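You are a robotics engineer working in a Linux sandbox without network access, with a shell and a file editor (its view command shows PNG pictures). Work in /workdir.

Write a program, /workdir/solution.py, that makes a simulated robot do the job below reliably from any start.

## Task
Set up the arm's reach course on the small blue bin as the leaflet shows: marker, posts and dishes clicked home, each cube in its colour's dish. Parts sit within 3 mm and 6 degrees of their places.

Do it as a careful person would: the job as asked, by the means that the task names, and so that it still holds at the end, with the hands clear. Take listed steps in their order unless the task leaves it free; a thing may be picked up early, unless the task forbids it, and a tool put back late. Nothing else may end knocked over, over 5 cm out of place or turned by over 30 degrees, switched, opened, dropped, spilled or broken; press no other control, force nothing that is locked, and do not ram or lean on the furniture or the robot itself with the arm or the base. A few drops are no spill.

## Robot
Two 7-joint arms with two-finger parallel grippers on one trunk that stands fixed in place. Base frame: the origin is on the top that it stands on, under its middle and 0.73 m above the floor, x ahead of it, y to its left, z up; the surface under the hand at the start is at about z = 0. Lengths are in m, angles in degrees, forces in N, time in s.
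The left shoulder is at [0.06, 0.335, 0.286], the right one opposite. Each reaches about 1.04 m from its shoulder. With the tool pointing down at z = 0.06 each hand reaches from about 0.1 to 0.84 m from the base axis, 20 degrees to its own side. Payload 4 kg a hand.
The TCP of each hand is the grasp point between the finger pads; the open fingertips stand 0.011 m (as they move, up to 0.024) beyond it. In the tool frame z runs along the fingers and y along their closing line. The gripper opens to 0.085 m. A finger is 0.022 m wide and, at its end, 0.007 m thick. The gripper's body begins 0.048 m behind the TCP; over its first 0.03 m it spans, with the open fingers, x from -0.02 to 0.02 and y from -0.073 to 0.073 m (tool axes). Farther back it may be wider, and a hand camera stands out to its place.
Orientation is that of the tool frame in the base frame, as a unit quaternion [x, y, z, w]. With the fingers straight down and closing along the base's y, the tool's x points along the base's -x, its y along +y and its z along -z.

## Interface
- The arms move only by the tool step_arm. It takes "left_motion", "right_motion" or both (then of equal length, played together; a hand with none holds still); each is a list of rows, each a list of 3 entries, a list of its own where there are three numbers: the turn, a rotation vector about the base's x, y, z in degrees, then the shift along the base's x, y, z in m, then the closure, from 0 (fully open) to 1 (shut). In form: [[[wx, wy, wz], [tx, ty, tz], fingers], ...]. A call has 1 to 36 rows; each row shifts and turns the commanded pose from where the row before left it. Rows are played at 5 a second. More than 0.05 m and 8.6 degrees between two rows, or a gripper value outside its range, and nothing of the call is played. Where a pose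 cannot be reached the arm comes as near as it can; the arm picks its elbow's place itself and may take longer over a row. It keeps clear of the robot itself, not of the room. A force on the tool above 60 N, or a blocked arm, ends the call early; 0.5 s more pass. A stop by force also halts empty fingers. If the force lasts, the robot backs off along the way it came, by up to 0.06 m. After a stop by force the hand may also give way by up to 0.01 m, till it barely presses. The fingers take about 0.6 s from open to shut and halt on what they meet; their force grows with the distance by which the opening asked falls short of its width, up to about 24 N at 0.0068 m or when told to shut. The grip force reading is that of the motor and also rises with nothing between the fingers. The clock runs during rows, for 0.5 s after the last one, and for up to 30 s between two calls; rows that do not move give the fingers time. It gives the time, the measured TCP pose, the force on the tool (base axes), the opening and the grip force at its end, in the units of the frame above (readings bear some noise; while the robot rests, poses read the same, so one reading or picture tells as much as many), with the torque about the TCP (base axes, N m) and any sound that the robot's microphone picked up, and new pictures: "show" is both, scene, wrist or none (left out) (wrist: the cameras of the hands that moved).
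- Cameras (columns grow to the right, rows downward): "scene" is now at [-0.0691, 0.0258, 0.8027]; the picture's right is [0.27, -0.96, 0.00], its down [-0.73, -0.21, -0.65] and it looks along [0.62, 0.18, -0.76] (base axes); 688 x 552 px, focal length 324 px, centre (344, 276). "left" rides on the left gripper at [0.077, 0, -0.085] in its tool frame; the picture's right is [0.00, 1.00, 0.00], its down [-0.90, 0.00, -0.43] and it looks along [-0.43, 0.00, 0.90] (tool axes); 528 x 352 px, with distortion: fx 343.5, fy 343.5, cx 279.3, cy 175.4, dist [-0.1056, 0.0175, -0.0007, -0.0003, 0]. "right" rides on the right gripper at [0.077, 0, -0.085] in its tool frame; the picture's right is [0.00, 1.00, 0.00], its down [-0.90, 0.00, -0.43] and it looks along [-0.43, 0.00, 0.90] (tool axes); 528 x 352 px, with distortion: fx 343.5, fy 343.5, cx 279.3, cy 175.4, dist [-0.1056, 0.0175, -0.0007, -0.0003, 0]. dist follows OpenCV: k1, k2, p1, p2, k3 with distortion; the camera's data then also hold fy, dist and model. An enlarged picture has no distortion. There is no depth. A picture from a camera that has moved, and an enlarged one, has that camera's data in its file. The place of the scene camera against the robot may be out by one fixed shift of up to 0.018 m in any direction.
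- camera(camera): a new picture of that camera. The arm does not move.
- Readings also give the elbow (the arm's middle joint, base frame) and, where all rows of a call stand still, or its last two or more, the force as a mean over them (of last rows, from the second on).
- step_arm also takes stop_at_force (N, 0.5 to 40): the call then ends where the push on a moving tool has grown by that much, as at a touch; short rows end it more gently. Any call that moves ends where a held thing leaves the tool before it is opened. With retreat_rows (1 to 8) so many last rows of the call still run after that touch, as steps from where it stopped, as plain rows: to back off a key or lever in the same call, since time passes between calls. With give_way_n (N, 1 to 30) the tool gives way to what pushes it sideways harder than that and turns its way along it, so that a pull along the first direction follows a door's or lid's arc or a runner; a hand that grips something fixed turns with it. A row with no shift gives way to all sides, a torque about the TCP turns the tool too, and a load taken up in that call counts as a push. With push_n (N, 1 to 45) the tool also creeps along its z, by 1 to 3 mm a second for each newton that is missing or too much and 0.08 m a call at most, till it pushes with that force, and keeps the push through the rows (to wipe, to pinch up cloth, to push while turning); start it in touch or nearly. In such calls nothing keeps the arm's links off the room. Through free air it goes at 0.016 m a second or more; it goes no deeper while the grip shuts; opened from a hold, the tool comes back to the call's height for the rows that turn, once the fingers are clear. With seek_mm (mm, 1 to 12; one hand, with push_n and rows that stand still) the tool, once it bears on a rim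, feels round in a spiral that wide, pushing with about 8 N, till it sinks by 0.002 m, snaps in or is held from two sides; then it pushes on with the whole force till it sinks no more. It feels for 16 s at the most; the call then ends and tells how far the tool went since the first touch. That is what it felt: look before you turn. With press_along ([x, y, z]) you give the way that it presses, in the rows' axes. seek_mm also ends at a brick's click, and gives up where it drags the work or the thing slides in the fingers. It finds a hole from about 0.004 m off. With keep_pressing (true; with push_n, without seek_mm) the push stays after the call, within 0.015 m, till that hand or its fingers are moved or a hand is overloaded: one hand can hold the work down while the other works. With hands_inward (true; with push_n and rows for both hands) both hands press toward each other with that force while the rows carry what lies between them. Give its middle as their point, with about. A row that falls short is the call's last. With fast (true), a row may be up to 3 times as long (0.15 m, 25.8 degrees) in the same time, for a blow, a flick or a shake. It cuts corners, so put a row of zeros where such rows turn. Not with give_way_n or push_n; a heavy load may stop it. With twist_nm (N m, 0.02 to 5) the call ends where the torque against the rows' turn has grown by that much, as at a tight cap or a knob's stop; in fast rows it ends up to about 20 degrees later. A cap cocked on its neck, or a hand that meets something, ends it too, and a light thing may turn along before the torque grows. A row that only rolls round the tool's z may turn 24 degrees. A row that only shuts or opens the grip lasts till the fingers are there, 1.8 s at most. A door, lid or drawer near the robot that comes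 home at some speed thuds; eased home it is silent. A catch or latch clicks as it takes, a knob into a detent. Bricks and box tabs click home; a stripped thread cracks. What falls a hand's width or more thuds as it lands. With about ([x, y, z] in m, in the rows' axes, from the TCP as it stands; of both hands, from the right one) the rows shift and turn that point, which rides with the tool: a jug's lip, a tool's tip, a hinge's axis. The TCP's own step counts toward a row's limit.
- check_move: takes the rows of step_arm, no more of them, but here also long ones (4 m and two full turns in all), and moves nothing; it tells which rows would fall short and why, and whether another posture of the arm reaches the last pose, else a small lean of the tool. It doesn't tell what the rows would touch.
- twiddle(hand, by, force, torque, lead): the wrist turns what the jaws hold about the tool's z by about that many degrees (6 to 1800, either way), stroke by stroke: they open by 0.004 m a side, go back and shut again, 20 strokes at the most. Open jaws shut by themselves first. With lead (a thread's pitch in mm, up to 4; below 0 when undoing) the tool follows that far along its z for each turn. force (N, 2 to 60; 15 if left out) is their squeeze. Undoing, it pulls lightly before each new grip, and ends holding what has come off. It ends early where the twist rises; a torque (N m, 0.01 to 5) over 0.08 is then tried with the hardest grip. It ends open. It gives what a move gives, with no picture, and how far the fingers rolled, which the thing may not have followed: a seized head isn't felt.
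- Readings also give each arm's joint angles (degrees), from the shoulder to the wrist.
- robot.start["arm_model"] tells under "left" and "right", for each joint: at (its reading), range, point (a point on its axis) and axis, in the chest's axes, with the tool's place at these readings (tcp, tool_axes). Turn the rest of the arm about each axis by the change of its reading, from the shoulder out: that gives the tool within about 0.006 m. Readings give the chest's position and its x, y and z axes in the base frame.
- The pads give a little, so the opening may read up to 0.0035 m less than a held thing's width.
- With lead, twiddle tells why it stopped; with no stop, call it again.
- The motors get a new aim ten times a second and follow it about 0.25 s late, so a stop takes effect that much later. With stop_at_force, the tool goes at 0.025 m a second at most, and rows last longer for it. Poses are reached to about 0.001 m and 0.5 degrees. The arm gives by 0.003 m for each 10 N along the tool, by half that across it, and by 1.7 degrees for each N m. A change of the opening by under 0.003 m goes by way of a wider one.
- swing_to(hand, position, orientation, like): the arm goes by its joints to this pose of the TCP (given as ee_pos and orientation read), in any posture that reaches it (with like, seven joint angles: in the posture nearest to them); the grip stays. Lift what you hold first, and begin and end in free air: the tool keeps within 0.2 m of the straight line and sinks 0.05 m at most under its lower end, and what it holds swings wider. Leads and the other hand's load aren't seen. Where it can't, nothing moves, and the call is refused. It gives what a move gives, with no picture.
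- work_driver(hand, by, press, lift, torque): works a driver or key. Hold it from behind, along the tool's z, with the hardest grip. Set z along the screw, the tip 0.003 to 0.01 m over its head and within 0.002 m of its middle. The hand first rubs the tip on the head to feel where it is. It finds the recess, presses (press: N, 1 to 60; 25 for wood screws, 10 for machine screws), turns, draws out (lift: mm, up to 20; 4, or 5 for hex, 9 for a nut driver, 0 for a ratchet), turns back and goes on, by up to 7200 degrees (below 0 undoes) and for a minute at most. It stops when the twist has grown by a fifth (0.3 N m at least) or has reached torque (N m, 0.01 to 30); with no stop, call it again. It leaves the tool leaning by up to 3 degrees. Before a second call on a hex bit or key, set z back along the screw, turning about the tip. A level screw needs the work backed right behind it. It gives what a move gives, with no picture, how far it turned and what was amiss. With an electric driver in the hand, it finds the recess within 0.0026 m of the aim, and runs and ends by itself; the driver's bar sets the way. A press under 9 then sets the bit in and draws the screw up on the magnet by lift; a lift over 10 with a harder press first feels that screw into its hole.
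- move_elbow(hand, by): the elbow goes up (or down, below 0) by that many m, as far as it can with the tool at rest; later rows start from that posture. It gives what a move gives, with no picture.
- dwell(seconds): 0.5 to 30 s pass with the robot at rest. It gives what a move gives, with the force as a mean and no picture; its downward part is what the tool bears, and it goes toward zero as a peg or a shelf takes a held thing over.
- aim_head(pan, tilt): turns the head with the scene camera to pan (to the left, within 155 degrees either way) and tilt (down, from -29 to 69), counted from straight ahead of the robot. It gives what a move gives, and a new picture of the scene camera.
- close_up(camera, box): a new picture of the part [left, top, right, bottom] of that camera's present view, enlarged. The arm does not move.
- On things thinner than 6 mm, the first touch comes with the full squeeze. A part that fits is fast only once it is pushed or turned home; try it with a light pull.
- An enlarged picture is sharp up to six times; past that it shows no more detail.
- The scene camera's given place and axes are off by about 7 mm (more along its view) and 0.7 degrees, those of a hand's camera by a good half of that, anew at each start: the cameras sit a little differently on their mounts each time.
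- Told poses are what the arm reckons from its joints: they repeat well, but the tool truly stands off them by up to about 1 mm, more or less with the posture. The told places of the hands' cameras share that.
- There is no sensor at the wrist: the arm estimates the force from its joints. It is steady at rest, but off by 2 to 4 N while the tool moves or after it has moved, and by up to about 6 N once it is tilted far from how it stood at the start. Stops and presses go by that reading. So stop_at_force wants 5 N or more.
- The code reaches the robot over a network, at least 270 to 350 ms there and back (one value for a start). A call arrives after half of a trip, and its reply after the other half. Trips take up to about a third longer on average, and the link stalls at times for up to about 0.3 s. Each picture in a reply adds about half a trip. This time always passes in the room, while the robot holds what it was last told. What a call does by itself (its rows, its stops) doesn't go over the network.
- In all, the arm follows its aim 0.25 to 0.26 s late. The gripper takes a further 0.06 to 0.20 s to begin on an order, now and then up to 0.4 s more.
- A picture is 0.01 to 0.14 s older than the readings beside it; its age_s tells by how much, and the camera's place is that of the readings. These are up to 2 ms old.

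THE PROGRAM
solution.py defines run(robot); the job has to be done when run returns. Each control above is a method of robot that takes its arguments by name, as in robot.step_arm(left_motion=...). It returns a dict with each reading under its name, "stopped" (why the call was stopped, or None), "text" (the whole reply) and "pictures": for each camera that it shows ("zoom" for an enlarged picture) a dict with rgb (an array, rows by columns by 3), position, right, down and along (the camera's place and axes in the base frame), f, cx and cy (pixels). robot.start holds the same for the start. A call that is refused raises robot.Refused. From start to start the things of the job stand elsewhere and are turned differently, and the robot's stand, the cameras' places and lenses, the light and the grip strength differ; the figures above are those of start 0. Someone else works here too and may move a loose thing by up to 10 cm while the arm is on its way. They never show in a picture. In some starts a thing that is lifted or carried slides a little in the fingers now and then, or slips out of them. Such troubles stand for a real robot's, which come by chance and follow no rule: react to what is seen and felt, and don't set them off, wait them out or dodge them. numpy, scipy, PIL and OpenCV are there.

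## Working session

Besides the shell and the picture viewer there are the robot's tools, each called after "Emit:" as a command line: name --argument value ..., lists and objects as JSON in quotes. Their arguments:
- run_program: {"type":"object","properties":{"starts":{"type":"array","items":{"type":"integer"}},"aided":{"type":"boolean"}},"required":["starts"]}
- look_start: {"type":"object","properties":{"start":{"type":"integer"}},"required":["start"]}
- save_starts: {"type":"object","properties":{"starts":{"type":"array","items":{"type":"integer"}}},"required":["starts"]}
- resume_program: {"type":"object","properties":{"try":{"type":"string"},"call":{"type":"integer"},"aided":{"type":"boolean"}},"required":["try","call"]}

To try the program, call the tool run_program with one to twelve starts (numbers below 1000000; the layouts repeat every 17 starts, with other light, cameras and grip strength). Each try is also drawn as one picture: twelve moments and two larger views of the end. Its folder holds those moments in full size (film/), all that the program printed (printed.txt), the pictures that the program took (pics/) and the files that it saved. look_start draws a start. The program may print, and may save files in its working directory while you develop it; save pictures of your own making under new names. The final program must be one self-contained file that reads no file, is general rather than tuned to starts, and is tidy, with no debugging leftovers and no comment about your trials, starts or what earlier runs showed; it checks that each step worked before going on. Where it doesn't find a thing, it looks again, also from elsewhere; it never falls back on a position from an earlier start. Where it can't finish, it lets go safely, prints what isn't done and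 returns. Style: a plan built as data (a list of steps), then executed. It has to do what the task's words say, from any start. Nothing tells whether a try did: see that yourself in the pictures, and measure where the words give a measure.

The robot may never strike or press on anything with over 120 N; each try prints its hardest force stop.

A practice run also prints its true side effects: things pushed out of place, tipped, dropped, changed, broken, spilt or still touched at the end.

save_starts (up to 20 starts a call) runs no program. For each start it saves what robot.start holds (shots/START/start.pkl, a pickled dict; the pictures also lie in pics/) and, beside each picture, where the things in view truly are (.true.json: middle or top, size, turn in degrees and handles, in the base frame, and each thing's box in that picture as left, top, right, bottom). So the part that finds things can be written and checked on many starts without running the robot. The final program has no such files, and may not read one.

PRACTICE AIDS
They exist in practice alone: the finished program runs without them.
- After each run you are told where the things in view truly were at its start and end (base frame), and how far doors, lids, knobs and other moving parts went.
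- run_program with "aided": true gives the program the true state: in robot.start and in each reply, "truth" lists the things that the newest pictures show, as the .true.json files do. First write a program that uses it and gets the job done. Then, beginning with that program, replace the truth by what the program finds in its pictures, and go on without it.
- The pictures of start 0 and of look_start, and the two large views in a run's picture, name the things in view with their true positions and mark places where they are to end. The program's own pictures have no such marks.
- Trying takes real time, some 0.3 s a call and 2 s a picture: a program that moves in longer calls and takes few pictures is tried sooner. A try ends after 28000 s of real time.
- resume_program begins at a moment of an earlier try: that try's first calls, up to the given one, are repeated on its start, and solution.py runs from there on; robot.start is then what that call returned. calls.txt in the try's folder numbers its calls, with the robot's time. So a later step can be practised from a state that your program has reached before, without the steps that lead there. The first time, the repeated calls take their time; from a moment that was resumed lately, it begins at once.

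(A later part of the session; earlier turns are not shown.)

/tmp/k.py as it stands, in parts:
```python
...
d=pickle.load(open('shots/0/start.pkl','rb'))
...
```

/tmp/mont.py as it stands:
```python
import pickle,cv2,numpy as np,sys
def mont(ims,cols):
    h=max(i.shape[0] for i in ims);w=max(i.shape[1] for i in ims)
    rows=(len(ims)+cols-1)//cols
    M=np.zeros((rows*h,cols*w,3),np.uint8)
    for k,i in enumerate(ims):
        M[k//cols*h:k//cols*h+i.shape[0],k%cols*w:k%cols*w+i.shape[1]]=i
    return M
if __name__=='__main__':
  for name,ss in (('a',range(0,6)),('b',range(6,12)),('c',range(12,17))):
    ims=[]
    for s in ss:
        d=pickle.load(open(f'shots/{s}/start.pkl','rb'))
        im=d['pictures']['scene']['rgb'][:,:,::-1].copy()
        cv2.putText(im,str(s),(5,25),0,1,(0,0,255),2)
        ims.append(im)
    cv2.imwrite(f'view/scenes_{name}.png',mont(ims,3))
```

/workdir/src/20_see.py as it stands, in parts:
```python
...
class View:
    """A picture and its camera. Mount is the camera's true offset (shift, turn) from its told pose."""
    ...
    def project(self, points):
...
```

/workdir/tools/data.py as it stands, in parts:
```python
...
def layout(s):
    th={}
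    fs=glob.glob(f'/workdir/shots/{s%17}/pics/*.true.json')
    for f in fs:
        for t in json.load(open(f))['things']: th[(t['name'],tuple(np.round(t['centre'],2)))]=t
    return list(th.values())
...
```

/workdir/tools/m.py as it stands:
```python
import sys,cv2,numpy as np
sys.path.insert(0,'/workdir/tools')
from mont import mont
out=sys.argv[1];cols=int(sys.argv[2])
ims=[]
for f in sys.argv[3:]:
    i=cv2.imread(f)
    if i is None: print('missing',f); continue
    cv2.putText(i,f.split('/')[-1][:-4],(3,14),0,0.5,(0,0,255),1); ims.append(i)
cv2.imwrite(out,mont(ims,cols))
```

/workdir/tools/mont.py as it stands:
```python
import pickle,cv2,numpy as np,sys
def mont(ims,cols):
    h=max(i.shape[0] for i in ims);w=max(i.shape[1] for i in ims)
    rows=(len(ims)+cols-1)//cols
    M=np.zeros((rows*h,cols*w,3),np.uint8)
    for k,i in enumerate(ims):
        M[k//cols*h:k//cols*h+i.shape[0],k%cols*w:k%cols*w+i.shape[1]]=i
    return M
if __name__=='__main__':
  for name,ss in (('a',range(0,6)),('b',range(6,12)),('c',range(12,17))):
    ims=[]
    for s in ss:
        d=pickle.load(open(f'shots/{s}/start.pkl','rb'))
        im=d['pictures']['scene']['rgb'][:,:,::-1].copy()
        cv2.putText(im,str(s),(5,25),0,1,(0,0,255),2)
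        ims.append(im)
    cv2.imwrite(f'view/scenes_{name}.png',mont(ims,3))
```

```bash
cd /workdir; cat runs/008_start22/solution.py; cat tools/t_spot.py tools/data.py
```

```text
import numpy as np, cv2, pickle, json
from scipy.spatial.transform import Rotation as Rot, Slerp

CAM_P=np.array([0.077,0,-0.085]); CAM_AX=np.array([[0,1,0],[-0.9025,0,-0.4307],[-0.4307,0,0.9025]]).T
def Rz(d): return Rot.from_euler('z',d,degrees=True).as_matrix()
DOWN=np.diag([-1.,1,-1])
class B:
    def __init__(s,robot):
        s.r=robot; s.last=robot.start; s.n=0
        s.cmd={h:s.pose(h) for h in('left','right')}
        s.grip={'left':0.,'right':0.}
    def pose(s,h):
        return np.array(s.last[h+'_ee_pos']),Rot.from_quat(s.last[h+'_orientation']).as_matrix()
    def rows(s,h,p,R,g=None,step=0.045,turn=8.0,frm=None):
        p0,R0=frm or s.pose(h)
        rv=Rot.from_matrix(R@R0.T).as_rotvec(degrees=True)
        n=int(max(1,np.ceil(np.linalg.norm(p-p0)/step),np.ceil(np.linalg.norm(rv)/turn)))
        g=s.grip[h] if g is None else g
        s.grip[h]=g
        return [[(rv/n).tolist(),((p-p0)/n).tolist(),g]]*n
    def go(s,h,p,R=None,g=None,step=0.045,**kw):
        R=s.pose(h)[1] if R is None else R
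        rows=s.rows(h,np.array(p,float),R,g,step)
        for i in range(0,len(rows),36):
            s.last=s.r.step_arm(**{h+'_motion':rows[i:i+36]},**kw)
            if s.last['stopped']: print('STOP',s.last['stopped'])
        print(h,'go',np.round(p,4),'->',s.last[h+'_ee_pos'],'F',s.last[h+'_force'],'w',s.last[h+'_grip_width'],'t',s.last['t'],s.last[h+'_joint angles'])
        return s.last
    def snap(s,c,name,box=None):
        r=s.r.camera(camera=c) if box is None else s.r.close_up(camera=c,box=[int(b) for b in box])
        p=r['pictures']['zoom' if box is not None else c]
        cv2.imwrite(name+'.png',p['rgb'][:,:,::-1])
        pickle.dump((p,r.get('truth')),open(name+'.pkl','wb'))
        return p
def look_pose(eye,target,up=(0,0,1)):
    eye=np.array(eye,float);a=np.array(target)-eye;a/=np.linalg.norm(a)
    r=np.cross(a,up);r/=np.linalg.norm(r);d=np.cross(a,r)
    R=np.stack([r,d,a],1)@CAM_AX.T
    R=Rot.from_matrix(R).as_matrix()
    return eye-R@CAM_P,R
class Kin:
    def __init__(s,start,h):
        m=start['arm_model'][h]; C=np.array(start['chest axes']).T; c=np.array(start['chest position'])
        s.q0=np.radians(m['at']); s.lim=np.radians(m['range'])
        s.pt=np.array(m['point'])@C.T+c; s.ax=np.array(m['axis'])@C.T; s.ax/=np.linalg.norm(s.ax,axis=1)[:,None]
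        s.tcp=C@np.array(m['tcp'])+c; s.R0=Rot.from_matrix(C@np.array(m['tool_axes']).T).as_matrix()
        s.K=[np.cross(np.eye(3),a) for a in s.ax]
    def fk(s,q):
        n=len(q); R=np.tile(np.eye(3),(n,1,1)); t=np.zeros((n,3)); P=[];A=[]
        for i in range(7):
            P.append(R@s.pt[i]+t); A.append(R@s.ax[i])
            d=(q[:,i]-s.q0[i])[:,None,None]; K=s.K[i]
            R=R@(np.eye(3)+np.sin(d)*K+(1-np.cos(d))*(K@K)); t=P[-1]-R@s.pt[i]
        return R@s.tcp+t,R@s.R0,np.stack(P,1),np.stack(A,1)
    def ik(s,p,R,q,it=60):
        q=q.copy()
        for k in range(it):
            x,X,P,A=s.fk(q)
            e=np.concatenate([p-x,0.3*Rot.from_matrix(R@X.transpose(0,2,1)).as_rotvec()],1)
            J=np.concatenate([np.cross(A,x[:,None]-P),0.3*A],2).transpose(0,2,1)
            dq=(J.transpose(0,2,1)@np.linalg.solve(J@J.transpose(0,2,1)+1e-3*np.eye(6),e[...,None]))[...,0]
            dq*=np.minimum(1,0.4/(np.abs(dq).max(1,keepdims=True)+1e-9))
            q=np.clip(q+dq,s.lim[:,0]+0.02,s.lim[:,1]-0.02)
        return q,np.linalg.norm(e,axis=1)
def tool(yaw,tilt=0):
    # tilt>0: fingers lean toward the camera's side
    return Rz(yaw)@DOWN@Rot.from_euler('y',tilt,degrees=True).as_matrix()
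def project(p,X):
    d=np.array(X)-p['position']; z=d@p['along']; x=d@p['right']/z; y=d@p['down']/z
    if 'dist' in p:
        k=p['dist']; r2=x*x+y*y; f=1+k[0]*r2+k[1]*r2*r2; x,y=x*f,y*f
    return np.array([p['f']*x+p['cx'],p['f']*y+p['cy']])
def zoom_at(b,c,P,X,name,z=6):
    H,W=P['rgb'].shape[:2]; w,h=W/z,H/z; uv=project(P,X)
    x0=np.clip(uv[0]-w/2,0,W-w);y0=np.clip(uv[1]-h/2,0,H-h)
    return b.snap(c,name,[x0,y0,x0+w,y0+h])
Rotation=Rot
import time
def swing(b,arm,p,R,sw=0.):
    q,room=arm.inverse(np.array([p],float),np.array([R]),sw)
    h=arm.side
    try:
        b.last=b.r.swing_to(hand=h,position=list(map(float,p)),orientation=Rot.from_matrix(R).as_quat().tolist(),like=np.degrees(q[0]).tolist())
    except b.r.Refused as e:
        print('REFUSED',e); return
    print(h,'swing',np.round(p,4),'->',b.last[h+'_ee_pos'],'t',b.last['t'],'want',np.degrees(q[0]).round(),'got',b.last[h+'_joint angles'],b.last['stopped'])
def grip(b,h,g):
    b.grip[h]=g
    b.last=b.r.step_arm(**{h+'_motion':[[[0,0,0],[0,0,0],g]]})
    print('grip',g,b.last[h+'_grip_width'],b.last[h+'_grasp_force'],b.last[h+'_force'],b.last['t'])
def turn(axis, angle):
    """Rotation matrices about one of the axes 'x', 'y', 'z' (radians, any shape)."""
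    angle = np.asarray(angle, float)
    vectors = angle.reshape(-1, 1) * np.eye(3)["xyz".index(axis)]
    return Rotation.from_rotvec(vectors).as_matrix().reshape(angle.shape + (3, 3))


class Arm:
    """Kinematics of one arm, from the model that the robot tells."""

    def __init__(self, start, side):
        model = start["arm_model"][side]
        axes, origin = np.array(start["chest axes"]).T, np.array(start["chest position"])
        self.side = side
        self.told = np.radians(model["at"])
        self.limit = np.radians(model["range"])
        self.points = np.array(model["point"]) @ axes.T + origin
        self.axes = unit(np.array(model["axis"]) @ axes.T)
        self.tcp = axes @ model["tcp"] + origin
        self.tool = Rotation.from_matrix(axes @ np.array(model["tool_axes"]).T).as_matrix()
        tcp, tool, points, axes = (v[0] for v in self.forward(np.zeros((1, 7))))
        self.sign = np.sign(axes[:, 1] + axes[:, 2])
        self.upright_tool = tool
        self.shoulder = np.append(points[0, :2], points[1, 2])
        self.upper, self.fore, self.hand = np.diff([points[1, 2], points[3, 2], points[5, 2], tcp[2]])

    def forward(self, joints):
        """TCP, tool axes, joint points and joint axes for rows of joint angles."""
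        rot, shift = np.tile(np.eye(3), (len(joints), 1, 1)), np.zeros((len(joints), 3))
        points, axes = [], []
        for point, axis, angle in zip(self.points, self.axes, (joints - self.told).T):
            points.append(rot @ point + shift)
            axes.append(rot @ axis)
            rot = rot @ Rotation.from_rotvec(angle[:, None] * axis).as_matrix()
            shift = points[-1] - rot @ point
        return rot @ self.tcp + shift, rot @ self.tool, np.stack(points, 1), np.stack(axes, 1)

    def inverse(self, tcp, tool, swivel=0.0):
        """Elbow-up joint angles for rows of poses, and the room (radians) left to the limits."""
        reach = tcp - self.hand * tool[:, :, 2] - self.shoulder
        cos_bend = ((reach ** 2).sum(1) - self.upper ** 2 - self.fore ** 2) / (2 * self.upper * self.fore)
        bend = np.arccos(np.clip(cos_bend, -1, 1))
        ahead, aside = (self.fore * np.sin(bend) * f(swivel) for f in (np.cos, np.sin))
        radius = np.hypot(reach[:, 0], reach[:, 1])
        flat = np.sqrt(np.maximum(radius ** 2 - aside ** 2, 0))
        pan = np.arctan2(reach[:, 1], reach[:, 0]) - np.arctan2(aside, flat)
        lift = np.arctan2(flat, reach[:, 2]) - np.arctan2(ahead, self.upper + self.fore * np.cos(bend))
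        swivel = swivel + np.zeros_like(pan)
        forearm = turn("z", pan) @ turn("y", lift) @ turn("z", swivel) @ turn("y", bend)
        wrist = forearm.transpose(0, 2, 1) @ tool @ self.upright_tool.T
        roll = np.arctan2(wrist[:, 1, 2], wrist[:, 0, 2])
        pitch = np.arccos(np.clip(wrist[:, 2, 2], -1, 1))
        spin = np.arctan2(wrist[:, 2, 1], -wrist[:, 2, 0])
        joints = wrap(np.stack([pan, lift, swivel, bend, roll, pitch, spin], 1)) * self.sign
        room = np.minimum(joints - self.limit[:, 0], self.limit[:, 1] - joints).min(1)
        room = np.minimum.reduce([room, pitch - np.radians(12), bend - np.radians(10), radius - np.abs(aside)+1*(radius>np.abs(aside))])
        return joints, room
def unit(v):
    v = np.asarray(v, float)
    return v / np.linalg.norm(v, axis=-1, keepdims=True)
def wrap(a): return (a+np.pi)%(2*np.pi)-np.pi
def run(robot):
    t0=time.time(); print('t0',t0%10000)
    b=B(robot); L=Arm(robot.start,'left'); Rr=Arm(robot.start,'right'); h='left'
    T=[t for t in robot.start['truth'] if t['name']=='peg plate'][0]
    c=np.array(T['centre']); yaw=T['yaw']
    swing(b,Rr,[0.25,-0.55,0.35],tool(-120,0))
    P=b.snap('scene','head')
    zoom_at(b,'scene',P,c,'headzoom',3)
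    def view(name,eye,target,psi):
        eye=c*[1,1,0]+Rz(yaw)@eye; target=c*[1,1,0]+Rz(yaw)@target
        best=None
        for p_ in np.arange(0,360,10):
            p,R=look_pose(eye,target,up=-Rz(p_)[:,0])
            q,room=L.inverse(p[None],R[None])
            cost=abs(wrap(np.radians(p_-psi-yaw)))
            if room[0]>0.06 and p[2]>0.31 and (best is None or cost<best[0]): best=(cost,p,R)
        if best is None: print('no view',name); return
        swing(b,L,best[1],best[2]); return b.snap('left',name)
    view('v0',np.array([-0.2,0.0,0.50]),np.array([-0.2,-0.03,0]),-90)
    view('v1',np.array([0.0,0.05,0.45]),np.array([0.02,0.0,0]),-90)
    view('v2',np.array([0.13,0.12,0.45]),np.array([0.24,0.0,0]),-90)
    view('v3',np.array([0.13,0.2,0.45]),np.array([0.18,0.25,0]),-180)
    P=view('v4',np.array([0.0,0.02,0.47]),np.array([0.0,0.40,0.1]),-270)
    if P is not None:
        b.snap('left','v4z',[132,60,396,236])
    print('t1',time.time()%10000,time.time()-t0)
import sys,time; sys.path.insert(0,'/workdir/tools')
from data import *
exec(open('/workdir/src/10_head.py').read()+open('/workdir/src/20_see.py').read())
def truth_of(T,part):
    k=part.kind
    c=[t for t in T if t['name'].endswith(k)]
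    if k=='post': c=[t for t in c if abs(t['size'][2]-part.shape.height)<0.002]
    return c
if __name__=='__main__':
  for nm,p,T in hand_pics():
    if not any(a in nm for a in sys.argv[1:]): continue
    s=int(nm.split('start')[1].split('/')[0]) if 'start' in nm else int(nm[1:].replace('left','').replace('right',''))
    A=layout(s)+list(T)
    W=World(build_kit()); pl=[t for t in A if t['name']=='peg plate'][0]
    W.plate=level_pose(*pl['centre'][:2],PLATE_TOP,np.radians(pl['yaw']))
    v=View(p); t0=time.time()
    L,sc=find_leaflet(v); out='%s leaf %.2f'%(nm,sc)
    for t in A:
        if 'leaflet' in t['name']:
            W.leaflet=level_pose(*t['centre'][:2],0,np.radians(t['yaw']))@make_pose(place=(0,-0.0965,0))
    if sc>0.6 and W.leaflet is not None: out+=' e%s %.1f'%(np.round(1000*to_local(W.leaflet,L[:3,3])[:2]),np.degrees(wrap(yaw_of(L)-yaw_of(W.leaflet))))
    if W.leaflet is None and sc>1.2: W.leaflet=L
    out+=' rings %d'%len(match_holes(v,W.plate)[0])
    for part in [W.holder]+list(W.parts.values()):
        s_=spot(v,W,part)
        if s_.score>0.15:
            m=to_world(s_.pose,[0,0,part.shape.height/2]); c=truth_of(A,part)
            e=min([np.linalg.norm(m-t['centre']) for t in c]+[1])
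            out+=' | %s %.2f%s%s'%(''.join(w[:2] for w in part.name.split()),s_.score,' X%d'%(e*1000) if e>0.013 else '',' L' if tilt_of(s_.pose)>20 else '')
            if part is W.holder and s_.score>0.4: part.pose=s_.pose
    print(out,'(%.1fs)'%(time.time()-t0))
import pickle,json,glob,os,numpy as np,cv2
def layout(s):
    th={}
    fs=glob.glob(f'/workdir/shots/{s%17}/pics/*.true.json')
    for f in fs:
        for t in json.load(open(f))['things']: th[(t['name'],tuple(np.round(t['centre'],2)))]=t
    return list(th.values())
def hand_pics():
    for s in range(17):
        d=pickle.load(open(f'/workdir/shots/{s}/start.pkl','rb'))
        for c in('left','right'):
            yield f's{s}{c}',d['pictures'][c],json.load(open(f'/workdir/shots/{s}/pics/000_{c}.true.json'))['things']
    for f in sorted(glob.glob('/workdir/runs/008_*/v?.pkl')):
        p,t=pickle.load(open(f,'rb')); yield f[14:],p,t
```

View /workdir/start0/pics/000_scene.png

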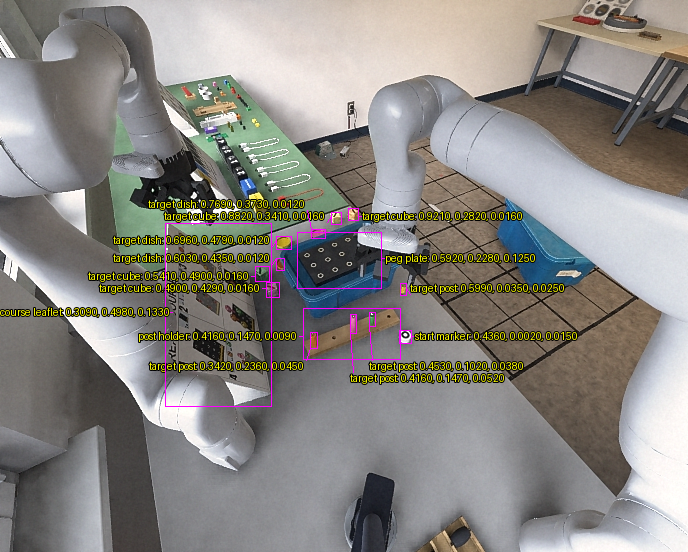

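```bash
cd /workdir; python3 - <<'E'
import json,sys
sys.path.insert(0,'tools')
from data import *
for s in (0,3,14):
    print('layout',s)
    for t in layout(s): print('  ',{k:v for k,v in t.items() if k not in('box',)})
E
python3 tools/m.py view/a.png 3 runs/008_start22/v0.png runs/008_start22/v1.png runs/008_start22/v2.png runs/008_start22/v3.png runs/008_start22/v4.png runs/008_start20/v2.png
```

```text
layout 0
   {'name': 'target cube', 'centre': [0.882, 0.341, 0.016], 'size': [0.031, 0.031, 0.031], 'yaw': 38.0, 'tilt': 0, 'foot_top_z': [0.0, 0.031]}
   {'name': 'target cube', 'centre': [0.541, 0.49, 0.016], 'size': [0.031, 0.031, 0.031], 'yaw': 64.0, 'tilt': 0, 'foot_top_z': [0.0, 0.031]}
   {'name': 'target cube', 'centre': [0.921, 0.282, 0.016], 'size': [0.031, 0.031, 0.031], 'yaw': -104.0, 'tilt': 0, 'foot_top_z': [0.0, 0.031]}
   {'name': 'target cube', 'centre': [0.49, 0.429, 0.016], 'size': [0.031, 0.031, 0.031], 'yaw': 125.0, 'tilt': 0, 'foot_top_z': [0.0, 0.031]}
   {'name': 'start marker', 'centre': [0.436, 0.002, 0.015], 'size': [0.032, 0.032, 0.03], 'yaw': -75.0, 'tilt': 0, 'foot_top_z': [0.0, 0.03]}
   {'name': 'target post', 'centre': [0.599, 0.035, 0.025], 'size': [0.015, 0.015, 0.05], 'yaw': -118.0, 'tilt': 0, 'foot_top_z': [0.0, 0.05]}
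   {'name': 'target dish', 'centre': [0.696, 0.479, 0.012], 'size': [0.053, 0.053, 0.024], 'yaw': -50.0, 'tilt': 0, 'foot_top_z': [0.0, 0.024]}
   {'name': 'target post', 'centre': [0.453, 0.102, 0.038], 'size': [0.015, 0.015, 0.064], 'yaw': 40.0, 'tilt': 0, 'foot_top_z': [0.006, 0.07]}
   {'name': 'target dish', 'centre': [0.825, 0.267, 0.012], 'size': [0.053, 0.053, 0.024], 'yaw': 123.0, 'tilt': 0, 'foot_top_z': [0.0, 0.024]}
   {'name': 'target post', 'centre': [0.342, 0.236, 0.045], 'size': [0.015, 0.015, 0.078], 'yaw': 40.0, 'tilt': 0, 'foot_top_z': [0.006, 0.084]}
   {'name': 'target dish', 'centre': [0.603, 0.435, 0.012], 'size': [0.053, 0.053, 0.024], 'yaw': -131.0, 'tilt': 0, 'foot_top_z': [0.0, 0.024]}
   {'name': 'target post', 'centre': [0.416, 0.147, 0.052], 'size': [0.015, 0.015, 0.092], 'yaw': 40.0, 'tilt': 0, 'foot_top_z': [0.006, 0.098]}
   {'name': 'target dish', 'centre': [0.769, 0.373, 0.012], 'size': [0.053, 0.053, 0.024], 'yaw': 23.0, 'tilt': 0, 'foot_top_z': [0.0, 0.024]}
   {'name': 'course leaflet', 'centre': [0.309, 0.498, 0.133], 'size': [0.42, 0.193, 0.265], 'yaw': 34.0, 'tilt': 0, 'foot_top_z': [0.0, 0.265]}
   {'name': 'post holder', 'centre': [0.416, 0.147, 0.009], 'size': [0.048, 0.28, 0.018], 'yaw': 40.0, 'tilt': 0, 'foot_top_z': [0.0, 0.018]}
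   {'name': 'peg plate', 'centre': [0.592, 0.228, 0.125], 'size': [0.132, 0.238, 0.016], 'yaw': 45.0, 'tilt': 0, 'foot_top_z': [0.117, 0.133]}
layout 3
   {'name': 'target cube', 'centre': [0.376, 0.312, 0.016], 'size': [0.031, 0.031, 0.031], 'yaw': -13.0, 'tilt': 0, 'foot_top_z': [0.0, 0.031]}
   {'name': 'target cube', 'centre': [0.02, 0.136, 0.016], 'size': [0.031, 0.031, 0.031], 'yaw': 114.0, 'tilt': 0, 'foot_top_z': [0.0, 0.031]}
   {'name': 'target cube', 'centre': [0.292, 0.337, 0.016], 'size': [0.031, 0.031, 0.031], 'yaw': -112.0, 'tilt': 0, 'foot_top_z': [0.0, 0.031]}
   {'name': 'target cube', 'centre': [0.09, 0.223, 0.016], 'size': [0.031, 0.031, 0.031], 'yaw': 173.0, 'tilt': 0, 'foot_top_z': [0.0, 0.031]}
   {'name': 'start marker', 'centre': [0.117, -0.18, 0.015], 'size': [0.032, 0.032, 0.03], 'yaw': -49.0, 'tilt': 0, 'foot_top_z': [0.0, 0.03]}
   {'name': 'target post', 'centre': [0.107, -0.117, 0.025], 'size': [0.015, 0.015, 0.05], 'yaw': 33.0, 'tilt': 0, 'foot_top_z': [0.0, 0.05]}
   {'name': 'target dish', 'centre': [0.175, 0.367, 0.012], 'size': [0.053, 0.053, 0.024], 'yaw': -145.0, 'tilt': 0, 'foot_top_z': [0.0, 0.024]}
   {'name': 'target post', 'centre': [0.355, -0.105, 0.038], 'size': [0.015, 0.015, 0.064], 'yaw': 91.0, 'tilt': 0, 'foot_top_z': [0.006, 0.07]}
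   {'name': 'target dish', 'centre': [0.462, 0.286, 0.012], 'size': [0.053, 0.053, 0.024], 'yaw': 92.0, 'tilt': 0, 'foot_top_z': [0.0, 0.024]}
   {'name': 'target post', 'centre': [0.181, -0.109, 0.045], 'size': [0.015, 0.015, 0.078], 'yaw': 91.0, 'tilt': 0, 'foot_top_z': [0.006, 0.084]}
   {'name': 'target dish', 'centre': [0.193, 0.268, 0.012], 'size': [0.053, 0.053, 0.024], 'yaw': 114.0, 'tilt': 0, 'foot_top_z': [0.0, 0.024]}
   {'name': 'target post', 'centre': [0.297, -0.106, 0.052], 'size': [0.015, 0.015, 0.092], 'yaw': 91.0, 'tilt': 0, 'foot_top_z': [0.006, 0.098]}
   {'name': 'target dish', 'centre': [0.366, 0.232, 0.012], 'size': [0.053, 0.053, 0.024], 'yaw': 84.0, 'tilt': 0, 'foot_top_z': [0.0, 0.024]}
   {'name': 'peg plate', 'centre': [0.258, 0.08, 0.125], 'size': [0.132, 0.238, 0.016], 'yaw': 90.0, 'tilt': 0, 'foot_top_z': [0.117, 0.133]}
   {'name': 'small bin lid', 'centre': [0.255, 0.08, 0.119], 'size': [0.221, 0.351, 0.018], 'yaw': 90.0, 'tilt': 0, 'foot_top_z': [0.11, 0.128]}
   {'name': 'small bin', 'centre': [0.255, 0.08, 0.063], 'size': [0.214, 0.348, 0.126], 'yaw': 90.0, 'tilt': 0, 'foot_top_z': [0.0, 0.126]}
layout 14
   {'name': 'target cube', 'centre': [0.779, 0.29, 0.016], 'size': [0.031, 0.031, 0.031], 'yaw': -116.0, 'tilt': 0, 'foot_top_z': [0.0, 0.031]}
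   {'name': 'target cube', 'centre': [0.597, 0.454, 0.016], 'size': [0.031, 0.031, 0.031], 'yaw': 78.0, 'tilt': 0, 'foot_top_z': [0.0, 0.031]}
   {'name': 'target cube', 'centre': [0.861, 0.377, 0.016], 'size': [0.031, 0.031, 0.031], 'yaw': -103.0, 'tilt': 0, 'foot_top_z': [0.0, 0.031]}
   {'name': 'start marker', 'centre': [0.474, 0.011, 0.016], 'size': [0.032, 0.032, 0.03], 'yaw': -86.0, 'tilt': 90, 'foot_top_z': [-0.006, 0.038]}
   {'name': 'target post', 'centre': [0.531, -0.003, 0.007], 'size': [0.015, 0.015, 0.05], 'yaw': -128.0, 'tilt': 90, 'foot_top_z': [-0.001, 0.016]}
   {'name': 'target dish', 'centre': [0.715, 0.356, 0.012], 'size': [0.053, 0.053, 0.024], 'yaw': -153.0, 'tilt': 0, 'foot_top_z': [0.0, 0.024]}
   {'name': 'target post', 'centre': [0.431, 0.127, 0.038], 'size': [0.015, 0.015, 0.064], 'yaw': 37.0, 'tilt': 0, 'foot_top_z': [0.006, 0.07]}
   {'name': 'target dish', 'centre': [0.881, 0.268, 0.012], 'size': [0.053, 0.053, 0.024], 'yaw': 118.0, 'tilt': 0, 'foot_top_z': [0.0, 0.024]}
   {'name': 'target post', 'centre': [0.326, 0.266, 0.045], 'size': [0.015, 0.015, 0.078], 'yaw': 37.0, 'tilt': 0, 'foot_top_z': [0.006, 0.084]}
   {'name': 'target dish', 'centre': [0.491, 0.461, 0.012], 'size': [0.053, 0.053, 0.024], 'yaw': -125.0, 'tilt': 0, 'foot_top_z': [0.0, 0.024]}
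   {'name': 'target post', 'centre': [0.396, 0.173, 0.052], 'size': [0.015, 0.015, 0.092], 'yaw': 37.0, 'tilt': 0, 'foot_top_z': [0.006, 0.098]}
   {'name': 'target dish', 'centre': [0.774, 0.409, 0.012], 'size': [0.053, 0.053, 0.024], 'yaw': 51.0, 'tilt': 0, 'foot_top_z': [0.0, 0.024]}
   {'name': 'post holder', 'centre': [0.396, 0.173, 0.009], 'size': [0.048, 0.28, 0.018], 'yaw': 37.0, 'tilt': 0, 'foot_top_z': [0.0, 0.018]}
   {'name': 'peg plate', 'centre': [0.592, 0.228, 0.125], 'size': [0.132, 0.238, 0.016], 'yaw': 45.0, 'tilt': 0, 'foot_top_z': [0.117, 0.133]}
   {'name': 'small bin lid', 'centre': [0.59, 0.23, 0.119], 'size': [0.221, 0.351, 0.018], 'yaw': 45.0, 'tilt': 0, 'foot_top_z': [0.11, 0.128]}
   {'name': 'small bin', 'centre': [0.59, 0.23, 0.063], 'size': [0.214, 0.348, 0.126], 'yaw': 45.0, 'tilt': 0, 'foot_top_z': [0.0, 0.126]}
```

View /workdir/view/a.png

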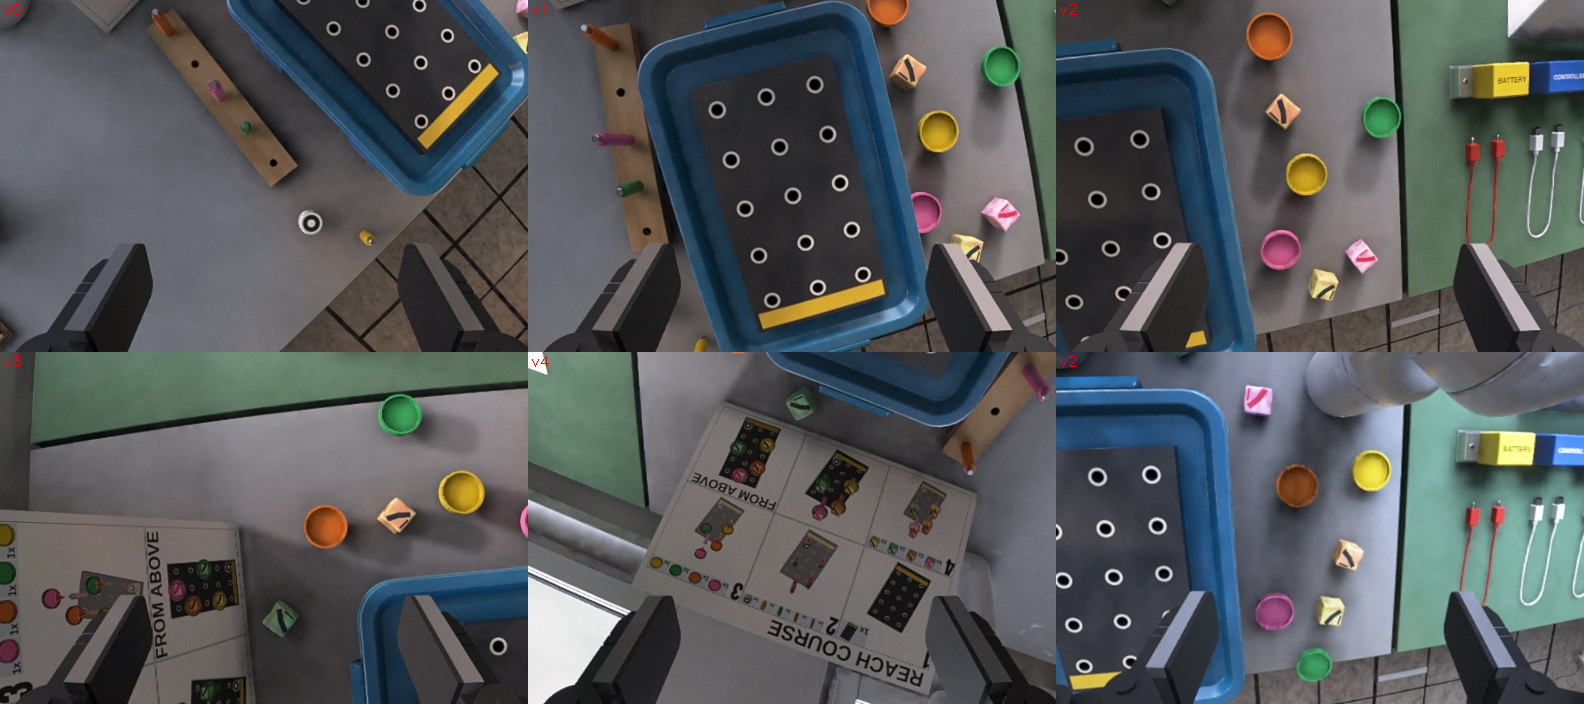

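```bash
cd /workdir; ls runs/005_start14/*.png runs/007_start0/*.png; python3 tools/m.py view/a.png 3 runs/005_start14/dish.png runs/005_start14/sdish.png runs/005_start14/marker.png runs/005_start14/post.png runs/005_start14/cube.png runs/005_start14/green.png
```

```text
runs/005_start14/a.png
runs/005_start14/a2.png
runs/005_start14/b.png
runs/005_start14/c.png
runs/005_start14/cube.png
runs/005_start14/dish.png
runs/005_start14/film.png
runs/005_start14/green.png
runs/005_start14/green2.png
runs/005_start14/hole.png
runs/005_start14/marker.png
runs/005_start14/marker2.png
runs/005_start14/post.png
runs/005_start14/post2.png
runs/005_start14/s.png
runs/005_start14/sdish.png
runs/005_start14/smarker.png
runs/007_start0/dish_hover.png
runs/007_start0/film.png
runs/007_start0/green_hover.png
runs/007_start0/marker_hover.png
runs/007_start0/yellow_hover.png
```

View /workdir/view/a.png

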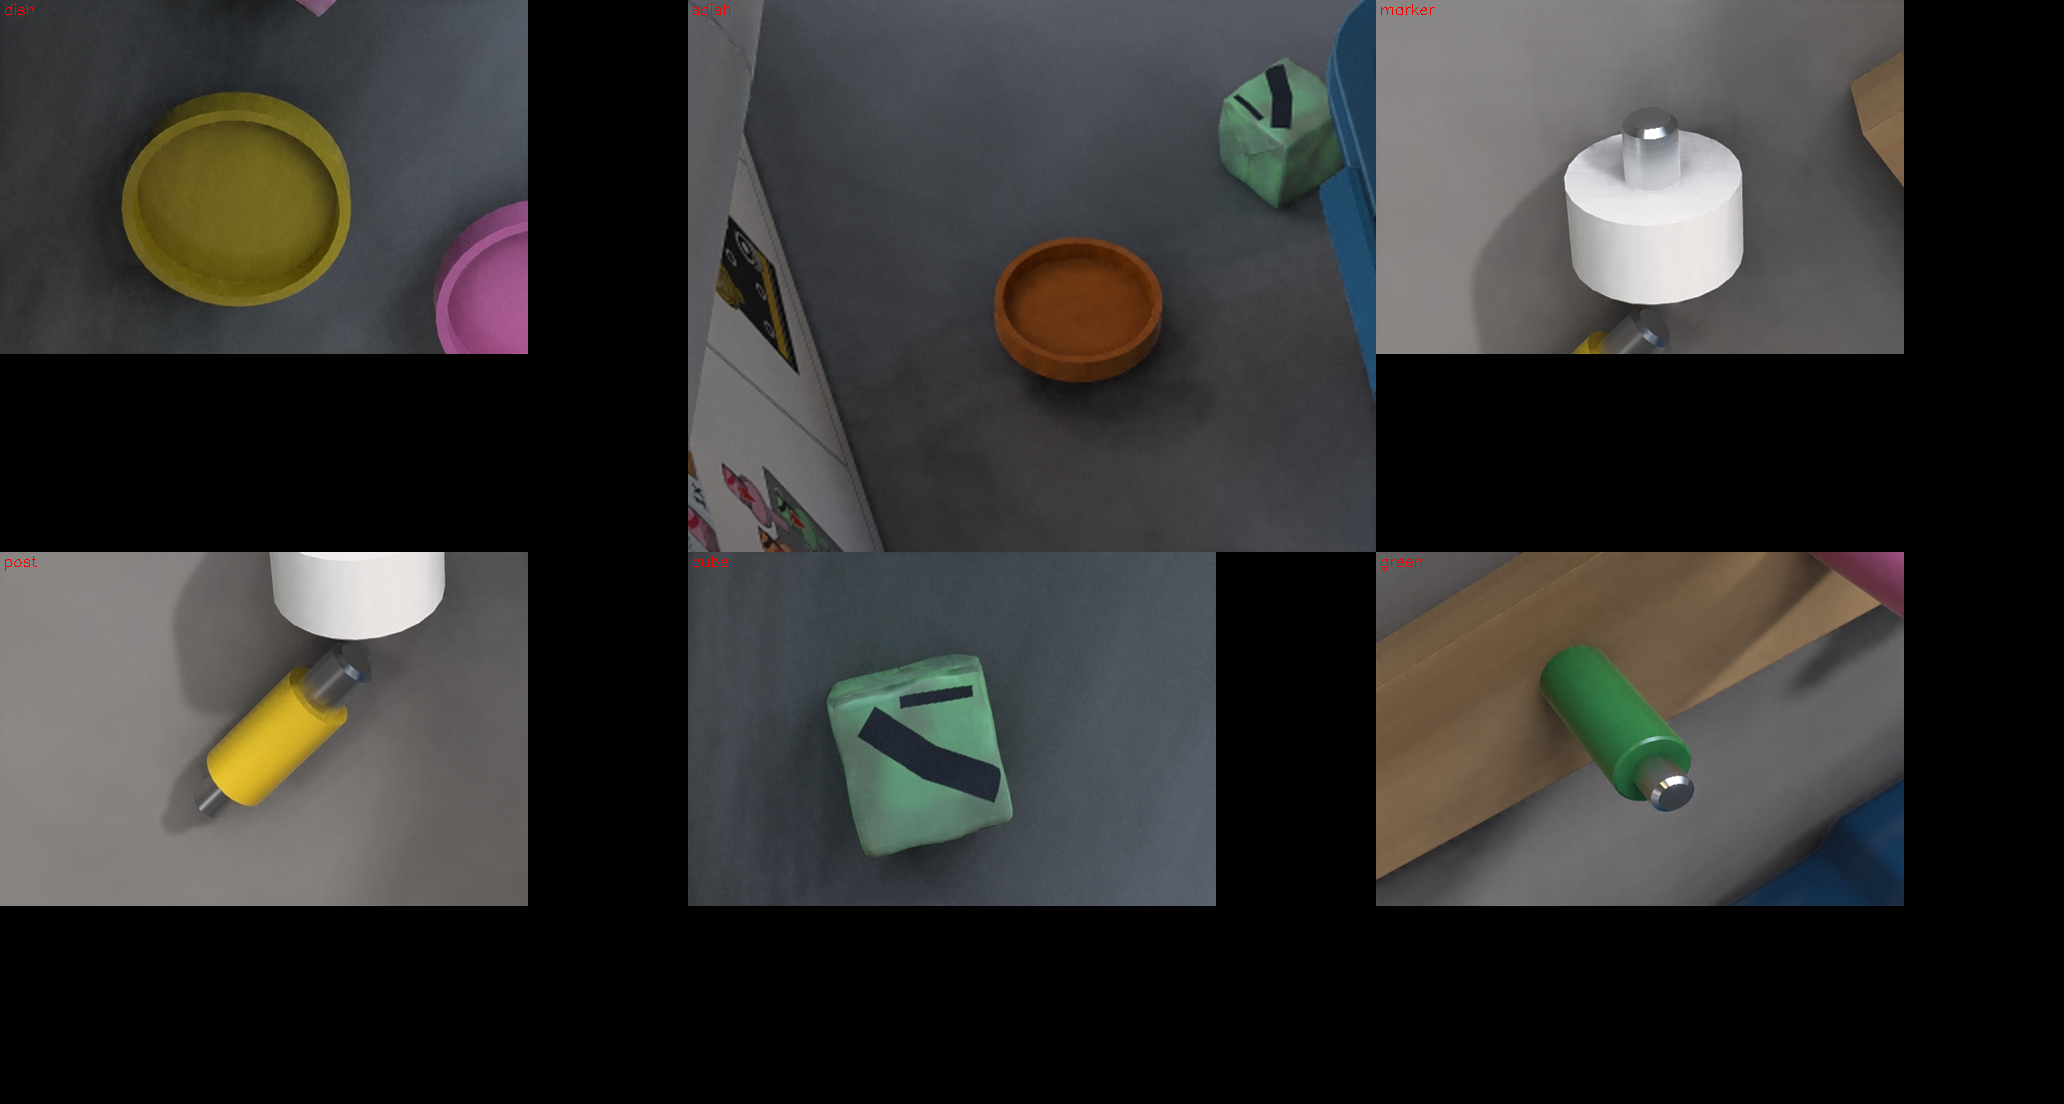

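```bash
cd /workdir; python3 tools/m.py view/a.png 3 runs/008_start20/head.png runs/008_start20/v0.png runs/008_start20/v3.png runs/008_start20/v4.png runs/008_start20/v1.png shots/3/pics/000_scene.png; ls runs/008_start20 runs/008_start20/film | head -50; python3 - <<'E'
import sys
sys.path.insert(0,'/workdir/tools')
from data import *
import pickle
for s in range(17):
    L=layout(s); d=pickle.load(open(f'/workdir/shots/{s}/start.pkl','rb'))
    g=lambda n:[(t['centre'][:2],t['yaw']) for t in L if n in t['name']]
    print(s,g('peg plate'),g('leaflet'),len([t for t in L if 'target' in t['name'] or 'marker' in t['name']]),np.round(d['left_joint angles']).astype(int),np.round(d['left_ee_pos'],2),np.round(d['right_joint angles']).astype(int),np.round(d['right_ee_pos'],2))
print(d['arm_model']['left']['range'],d.keys())
E
```

```text
runs/008_start20:
calls.txt
film
film.png
head.pkl
head.png
headzoom.pkl
headzoom.png
pics
printed.txt
solution.py
v0.pkl
v0.png
v1.pkl
v1.png
v2.pkl
v2.png
v3.pkl
v3.png
v4.pkl
v4.png
v4z.pkl
v4z.png

runs/008_start20/film:
00_0s.png
01_5s.png
02_5s.png
03_6s.png
04_21s.png
05_21s.png
06_26s.png
07_26s.png
08_43s.png
09_51s.png
10_51s.png
11_52s.png
0 [([0.592, 0.228], 45.0)] [([0.309, 0.498], 34.0)] 13 [  -5    6   27   87   -3   88 -148] [0.38 0.5  0.38] [ 54  27   3  65  -2  87 129] [0.37 0.07 0.34]
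1 [([0.592, 0.228], 45.0)] [([0.296, 0.539], 56.0)] 13 [   0    6   34   83   -3   93 -146] [0.37 0.51 0.41] [ 49  24   0  71   0  85 131] [0.37 0.03 0.34]
2 [([0.592, 0.228], 45.0)] [([0.333, 0.585], 37.0)] 13 [ -23   -2   -3   83    0   99 -160] [0.34 0.43 0.45] [ 50  25   3  49  -2 106 132] [0.38 0.03 0.45]
3 [([0.258, 0.08], 90.0)] [] 13 [  -7   10   38   78   -6   94 -136] [0.36 0.56 0.41] [ 50  23   2  73  -1  84 132] [0.38 0.03 0.33]
4 [([0.592, 0.228], 45.0)] [([0.325, 0.542], 60.0)] 13 [   1    8   30   88   -4   85 -151] [0.4  0.48 0.36] [103 -27  72  97  26  92 147] [ 0.37 -0.34  0.36]
5 [([0.592, 0.228], 45.0)] [([0.296, 0.49], 46.0)] 13 [ -12    0    1   85    0   95 -166] [0.37 0.4  0.42] [-107  -16  -82   90  -16   92 -156] [ 0.37 -0.33  0.39]
6 [([0.592, 0.228], 45.0)] [([0.306, 0.512], 45.0)] 13 [  11   20   53   79  -16   88 -139] [0.45 0.51 0.36] [ 49  22   2  64  -1  94 133] [0.38 0.02 0.39]
7 [([0.522, 0.298], 45.0)] [] 12 [ 93 -26  54  89  22 106 144] [0.32 0.33 0.45] [ 54  27   3  66  -1  87 129] [0.37 0.07 0.34]
8 [([0.592, 0.228], 45.0)] [] 13 [ -17   -2    2   80    0  102 -161] [0.34 0.43 0.46] [ 51  26   1  68   0  86 129] [0.37 0.06 0.34]
9 [([0.557, 0.263], 45.0)] [] 13 [  -4   15   37   78   -9   90 -140] [0.42 0.54 0.38] [ 54  28   3  65  -2  87 129] [0.37 0.08 0.33]
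10 [([0.522, 0.298], 45.0)] [([0.207, 0.597], 59.0)] 13 [ -10   10   28   84   -5   87 -142] [0.38 0.54 0.38] [ 48  20   2  76  -1  84 134] [0.38 0.   0.34]
11 [([0.592, 0.228], 45.0)] [([0.363, 0.568], 30.0)] 13 [ -30   -3   -9   87    0   96 -158] [0.33 0.43 0.43] [ 50  22   4  68  -1  90 133] [0.38 0.02 0.36]
12 [([0.592, 0.228], 45.0)] [([0.327, 0.561], 43.0)] 13 [ -19    0    5   89    0   92 -155] [0.35 0.46 0.41] [ 54  27   3  65  -2  87 129] [0.37 0.07 0.33]
13 [([0.592, 0.228], 45.0)] [([0.381, 0.566], 44.0)] 13 [  22   13   54   87  -11   85 -148] [0.43 0.46 0.36] [ 49  23   1  72   0  85 131] [0.37 0.03 0.34]
14 [([0.592, 0.228], 45.0)] [] 12 [ 81 -24  51  96  19 100 151] [0.31 0.34 0.42] [ 48  22   0  73   0  84 132] [0.38 0.02 0.34]
15 [([0.592, 0.228], 45.0)] [([0.339, 0.571], 44.0)] 13 [   4   12   26   83   -5   86 -158] [0.45 0.44 0.36] [ 50  25   0  70   0  86 130] [0.37 0.05 0.33]
16 [([0.522, 0.298], 45.0)] [] 13 [   5    8   36   86   -5   87 -150] [0.4  0.48 0.38] [ 50  23   2  72  -1  85 132] [0.37 0.03 0.34]
[[-175.0, 175.0], [-126.0, 126.0], [-175.0, 175.0], [2.0, 145.0], [-175.0, 175.0], [-117.0, 117.0], [-175.0, 175.0]] dict_keys(['stopped', 'text', 't', 'left_ee_pos', 'left_orientation', 'left_force', 'left_wrist_torque', 'left_grip_width', 'left_grasp_force', 'left_joint angles', 'left_elbow', 'right_ee_pos', 'right_orientation', 'right_force', 'right_wrist_torque', 'right_grip_width', 'right_grasp_force', 'right_joint angles', 'right_elbow', 'chest position', 'chest axes', 'head pan, tilt', 'pictures', 'arm_model'])
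```

View /workdir/view/a.png

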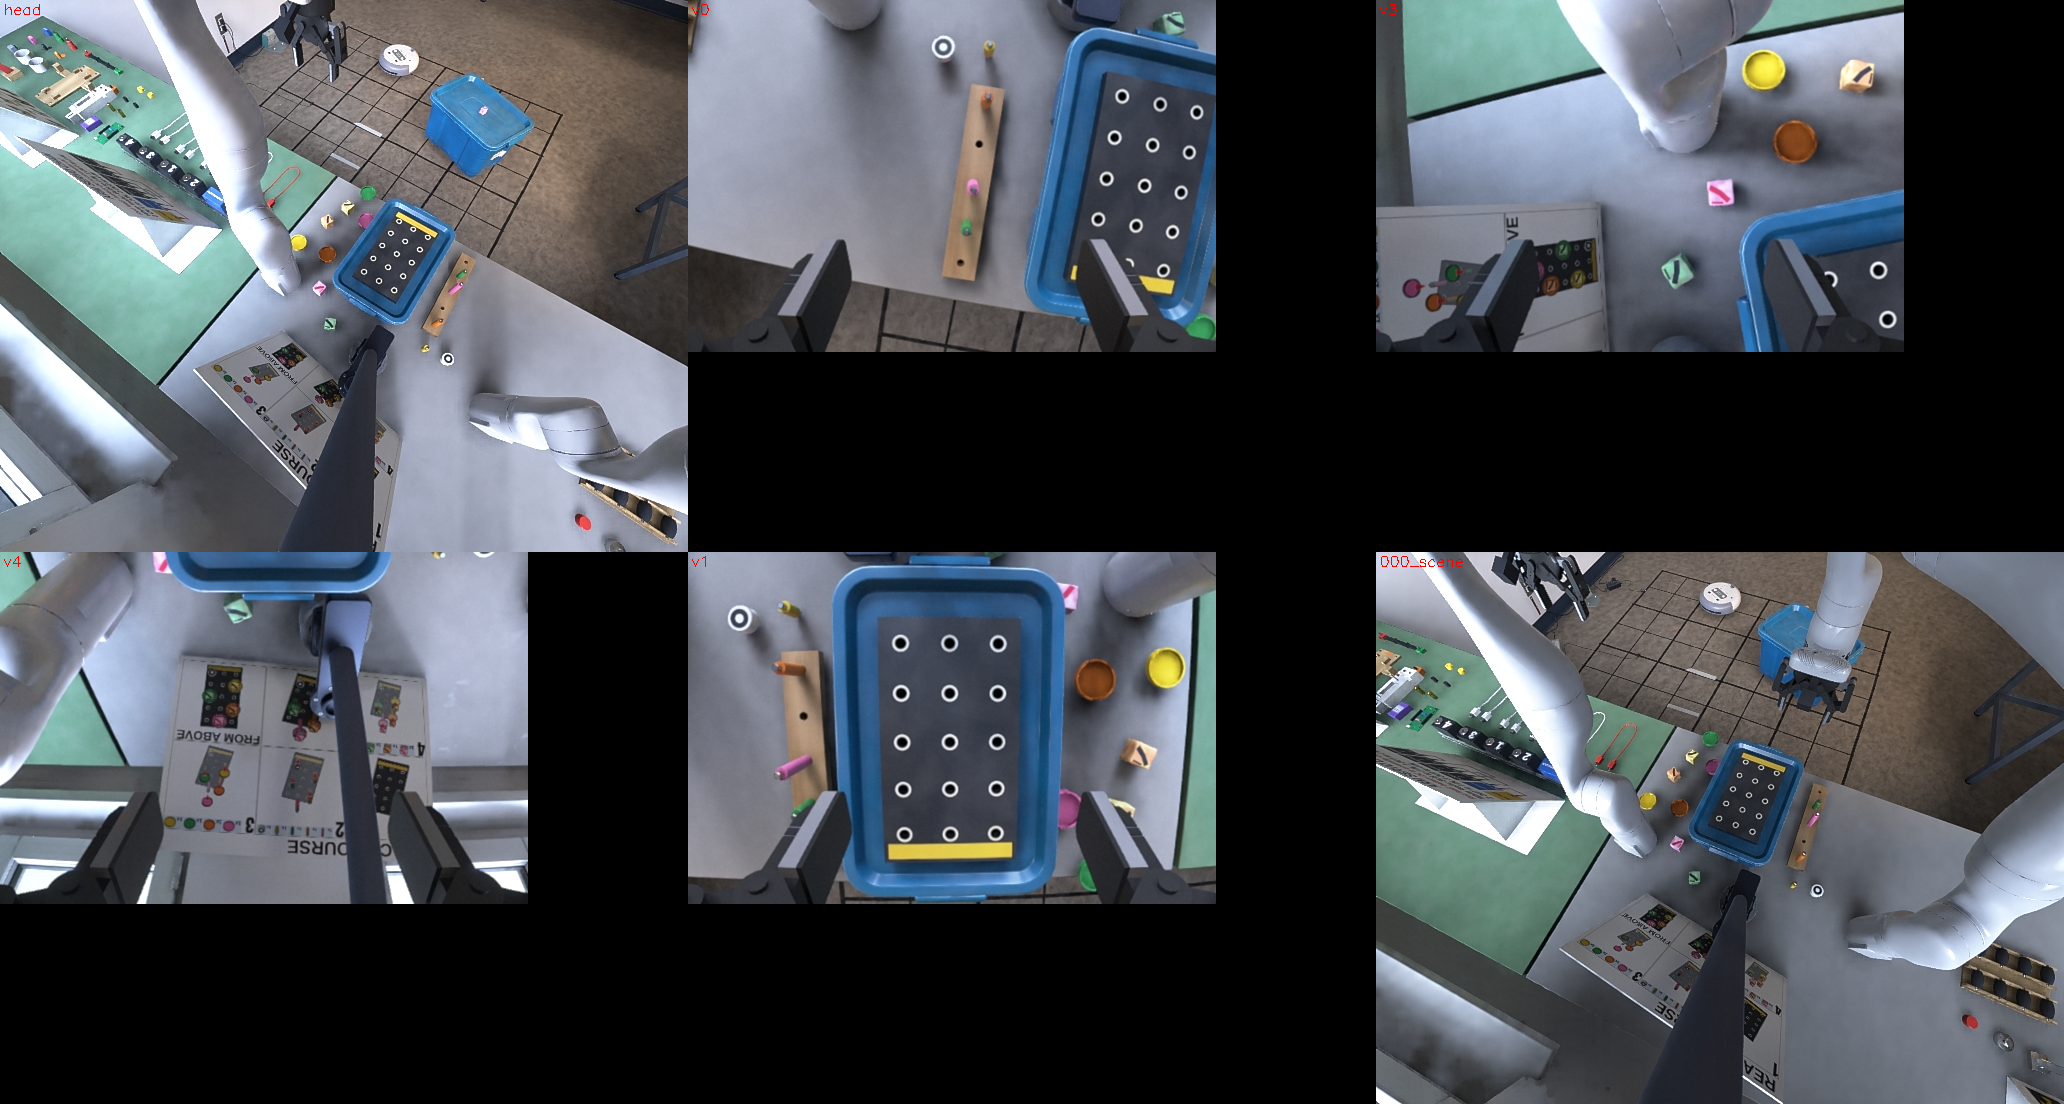

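```bash
cd /workdir; cat > /tmp/ov.py <<'E'
import sys; sys.path.insert(0,'/workdir/tools')
from data import *
exec(open('/workdir/src/10_head.py').read()+open('/workdir/src/20_see.py').read())
outs=[]
for f in ['runs/008_start20/v4.pkl','runs/008_start20/head.pkl','runs/008_start22/head.pkl','runs/008_start20/v0.pkl']:
    p,T=pickle.load(open(f,'rb')); v=View(p); im=cv2.resize(np.uint8(np.clip(p['rgb'][:,:,::-1]*1.6,0,255)),None,fx=2,fy=2,interpolation=cv2.INTER_CUBIC)
    print(v.eye.round(3))
    for z in (0,0.05,0.1,0.15,0.2,0.3,0.4,0.5,0.6):
        for x in (0,-0.05):
            u=v.project(np.array([x,0,z]))*2+0.5
            cv2.circle(im,tuple(int(a) for a in u),3,(0,0,255) if x==0 else (0,255,0),-1)
            if x==0: cv2.putText(im,str(z),(int(u[0])+5,int(u[1])),0,0.4,(0,255,255))
    a=np.linspace(0,6.3,40)
    for c,r in (((0,0,0),0.05),((0.06,0.335,0),0.05),((0.06,-0.335,0),0.05)):
        u=v.project(np.array(c)+r*np.stack([np.cos(a),np.sin(a),0*a],1))*2
        cv2.polylines(im,[np.int32(u)],0,(255,0,255),1)
    u=v.project(np.array([0,0,0.15]))*2; H,W=im.shape[:2]
    x0=int(np.clip(u[0]-250,0,W-500)); y0=int(np.clip(u[1]-300,0,H-700))
    outs.append(im[y0:y0+700,x0:x0+500])
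cv2.imwrite('view/a.png',np.hstack(outs))
E
python3 /tmp/ov.py
```

```text
[0.237 0.08  0.47 ]
[-0.106  0.036  0.776]
[-0.074  0.008  0.793]
[ 0.257 -0.119  0.5  ]
```

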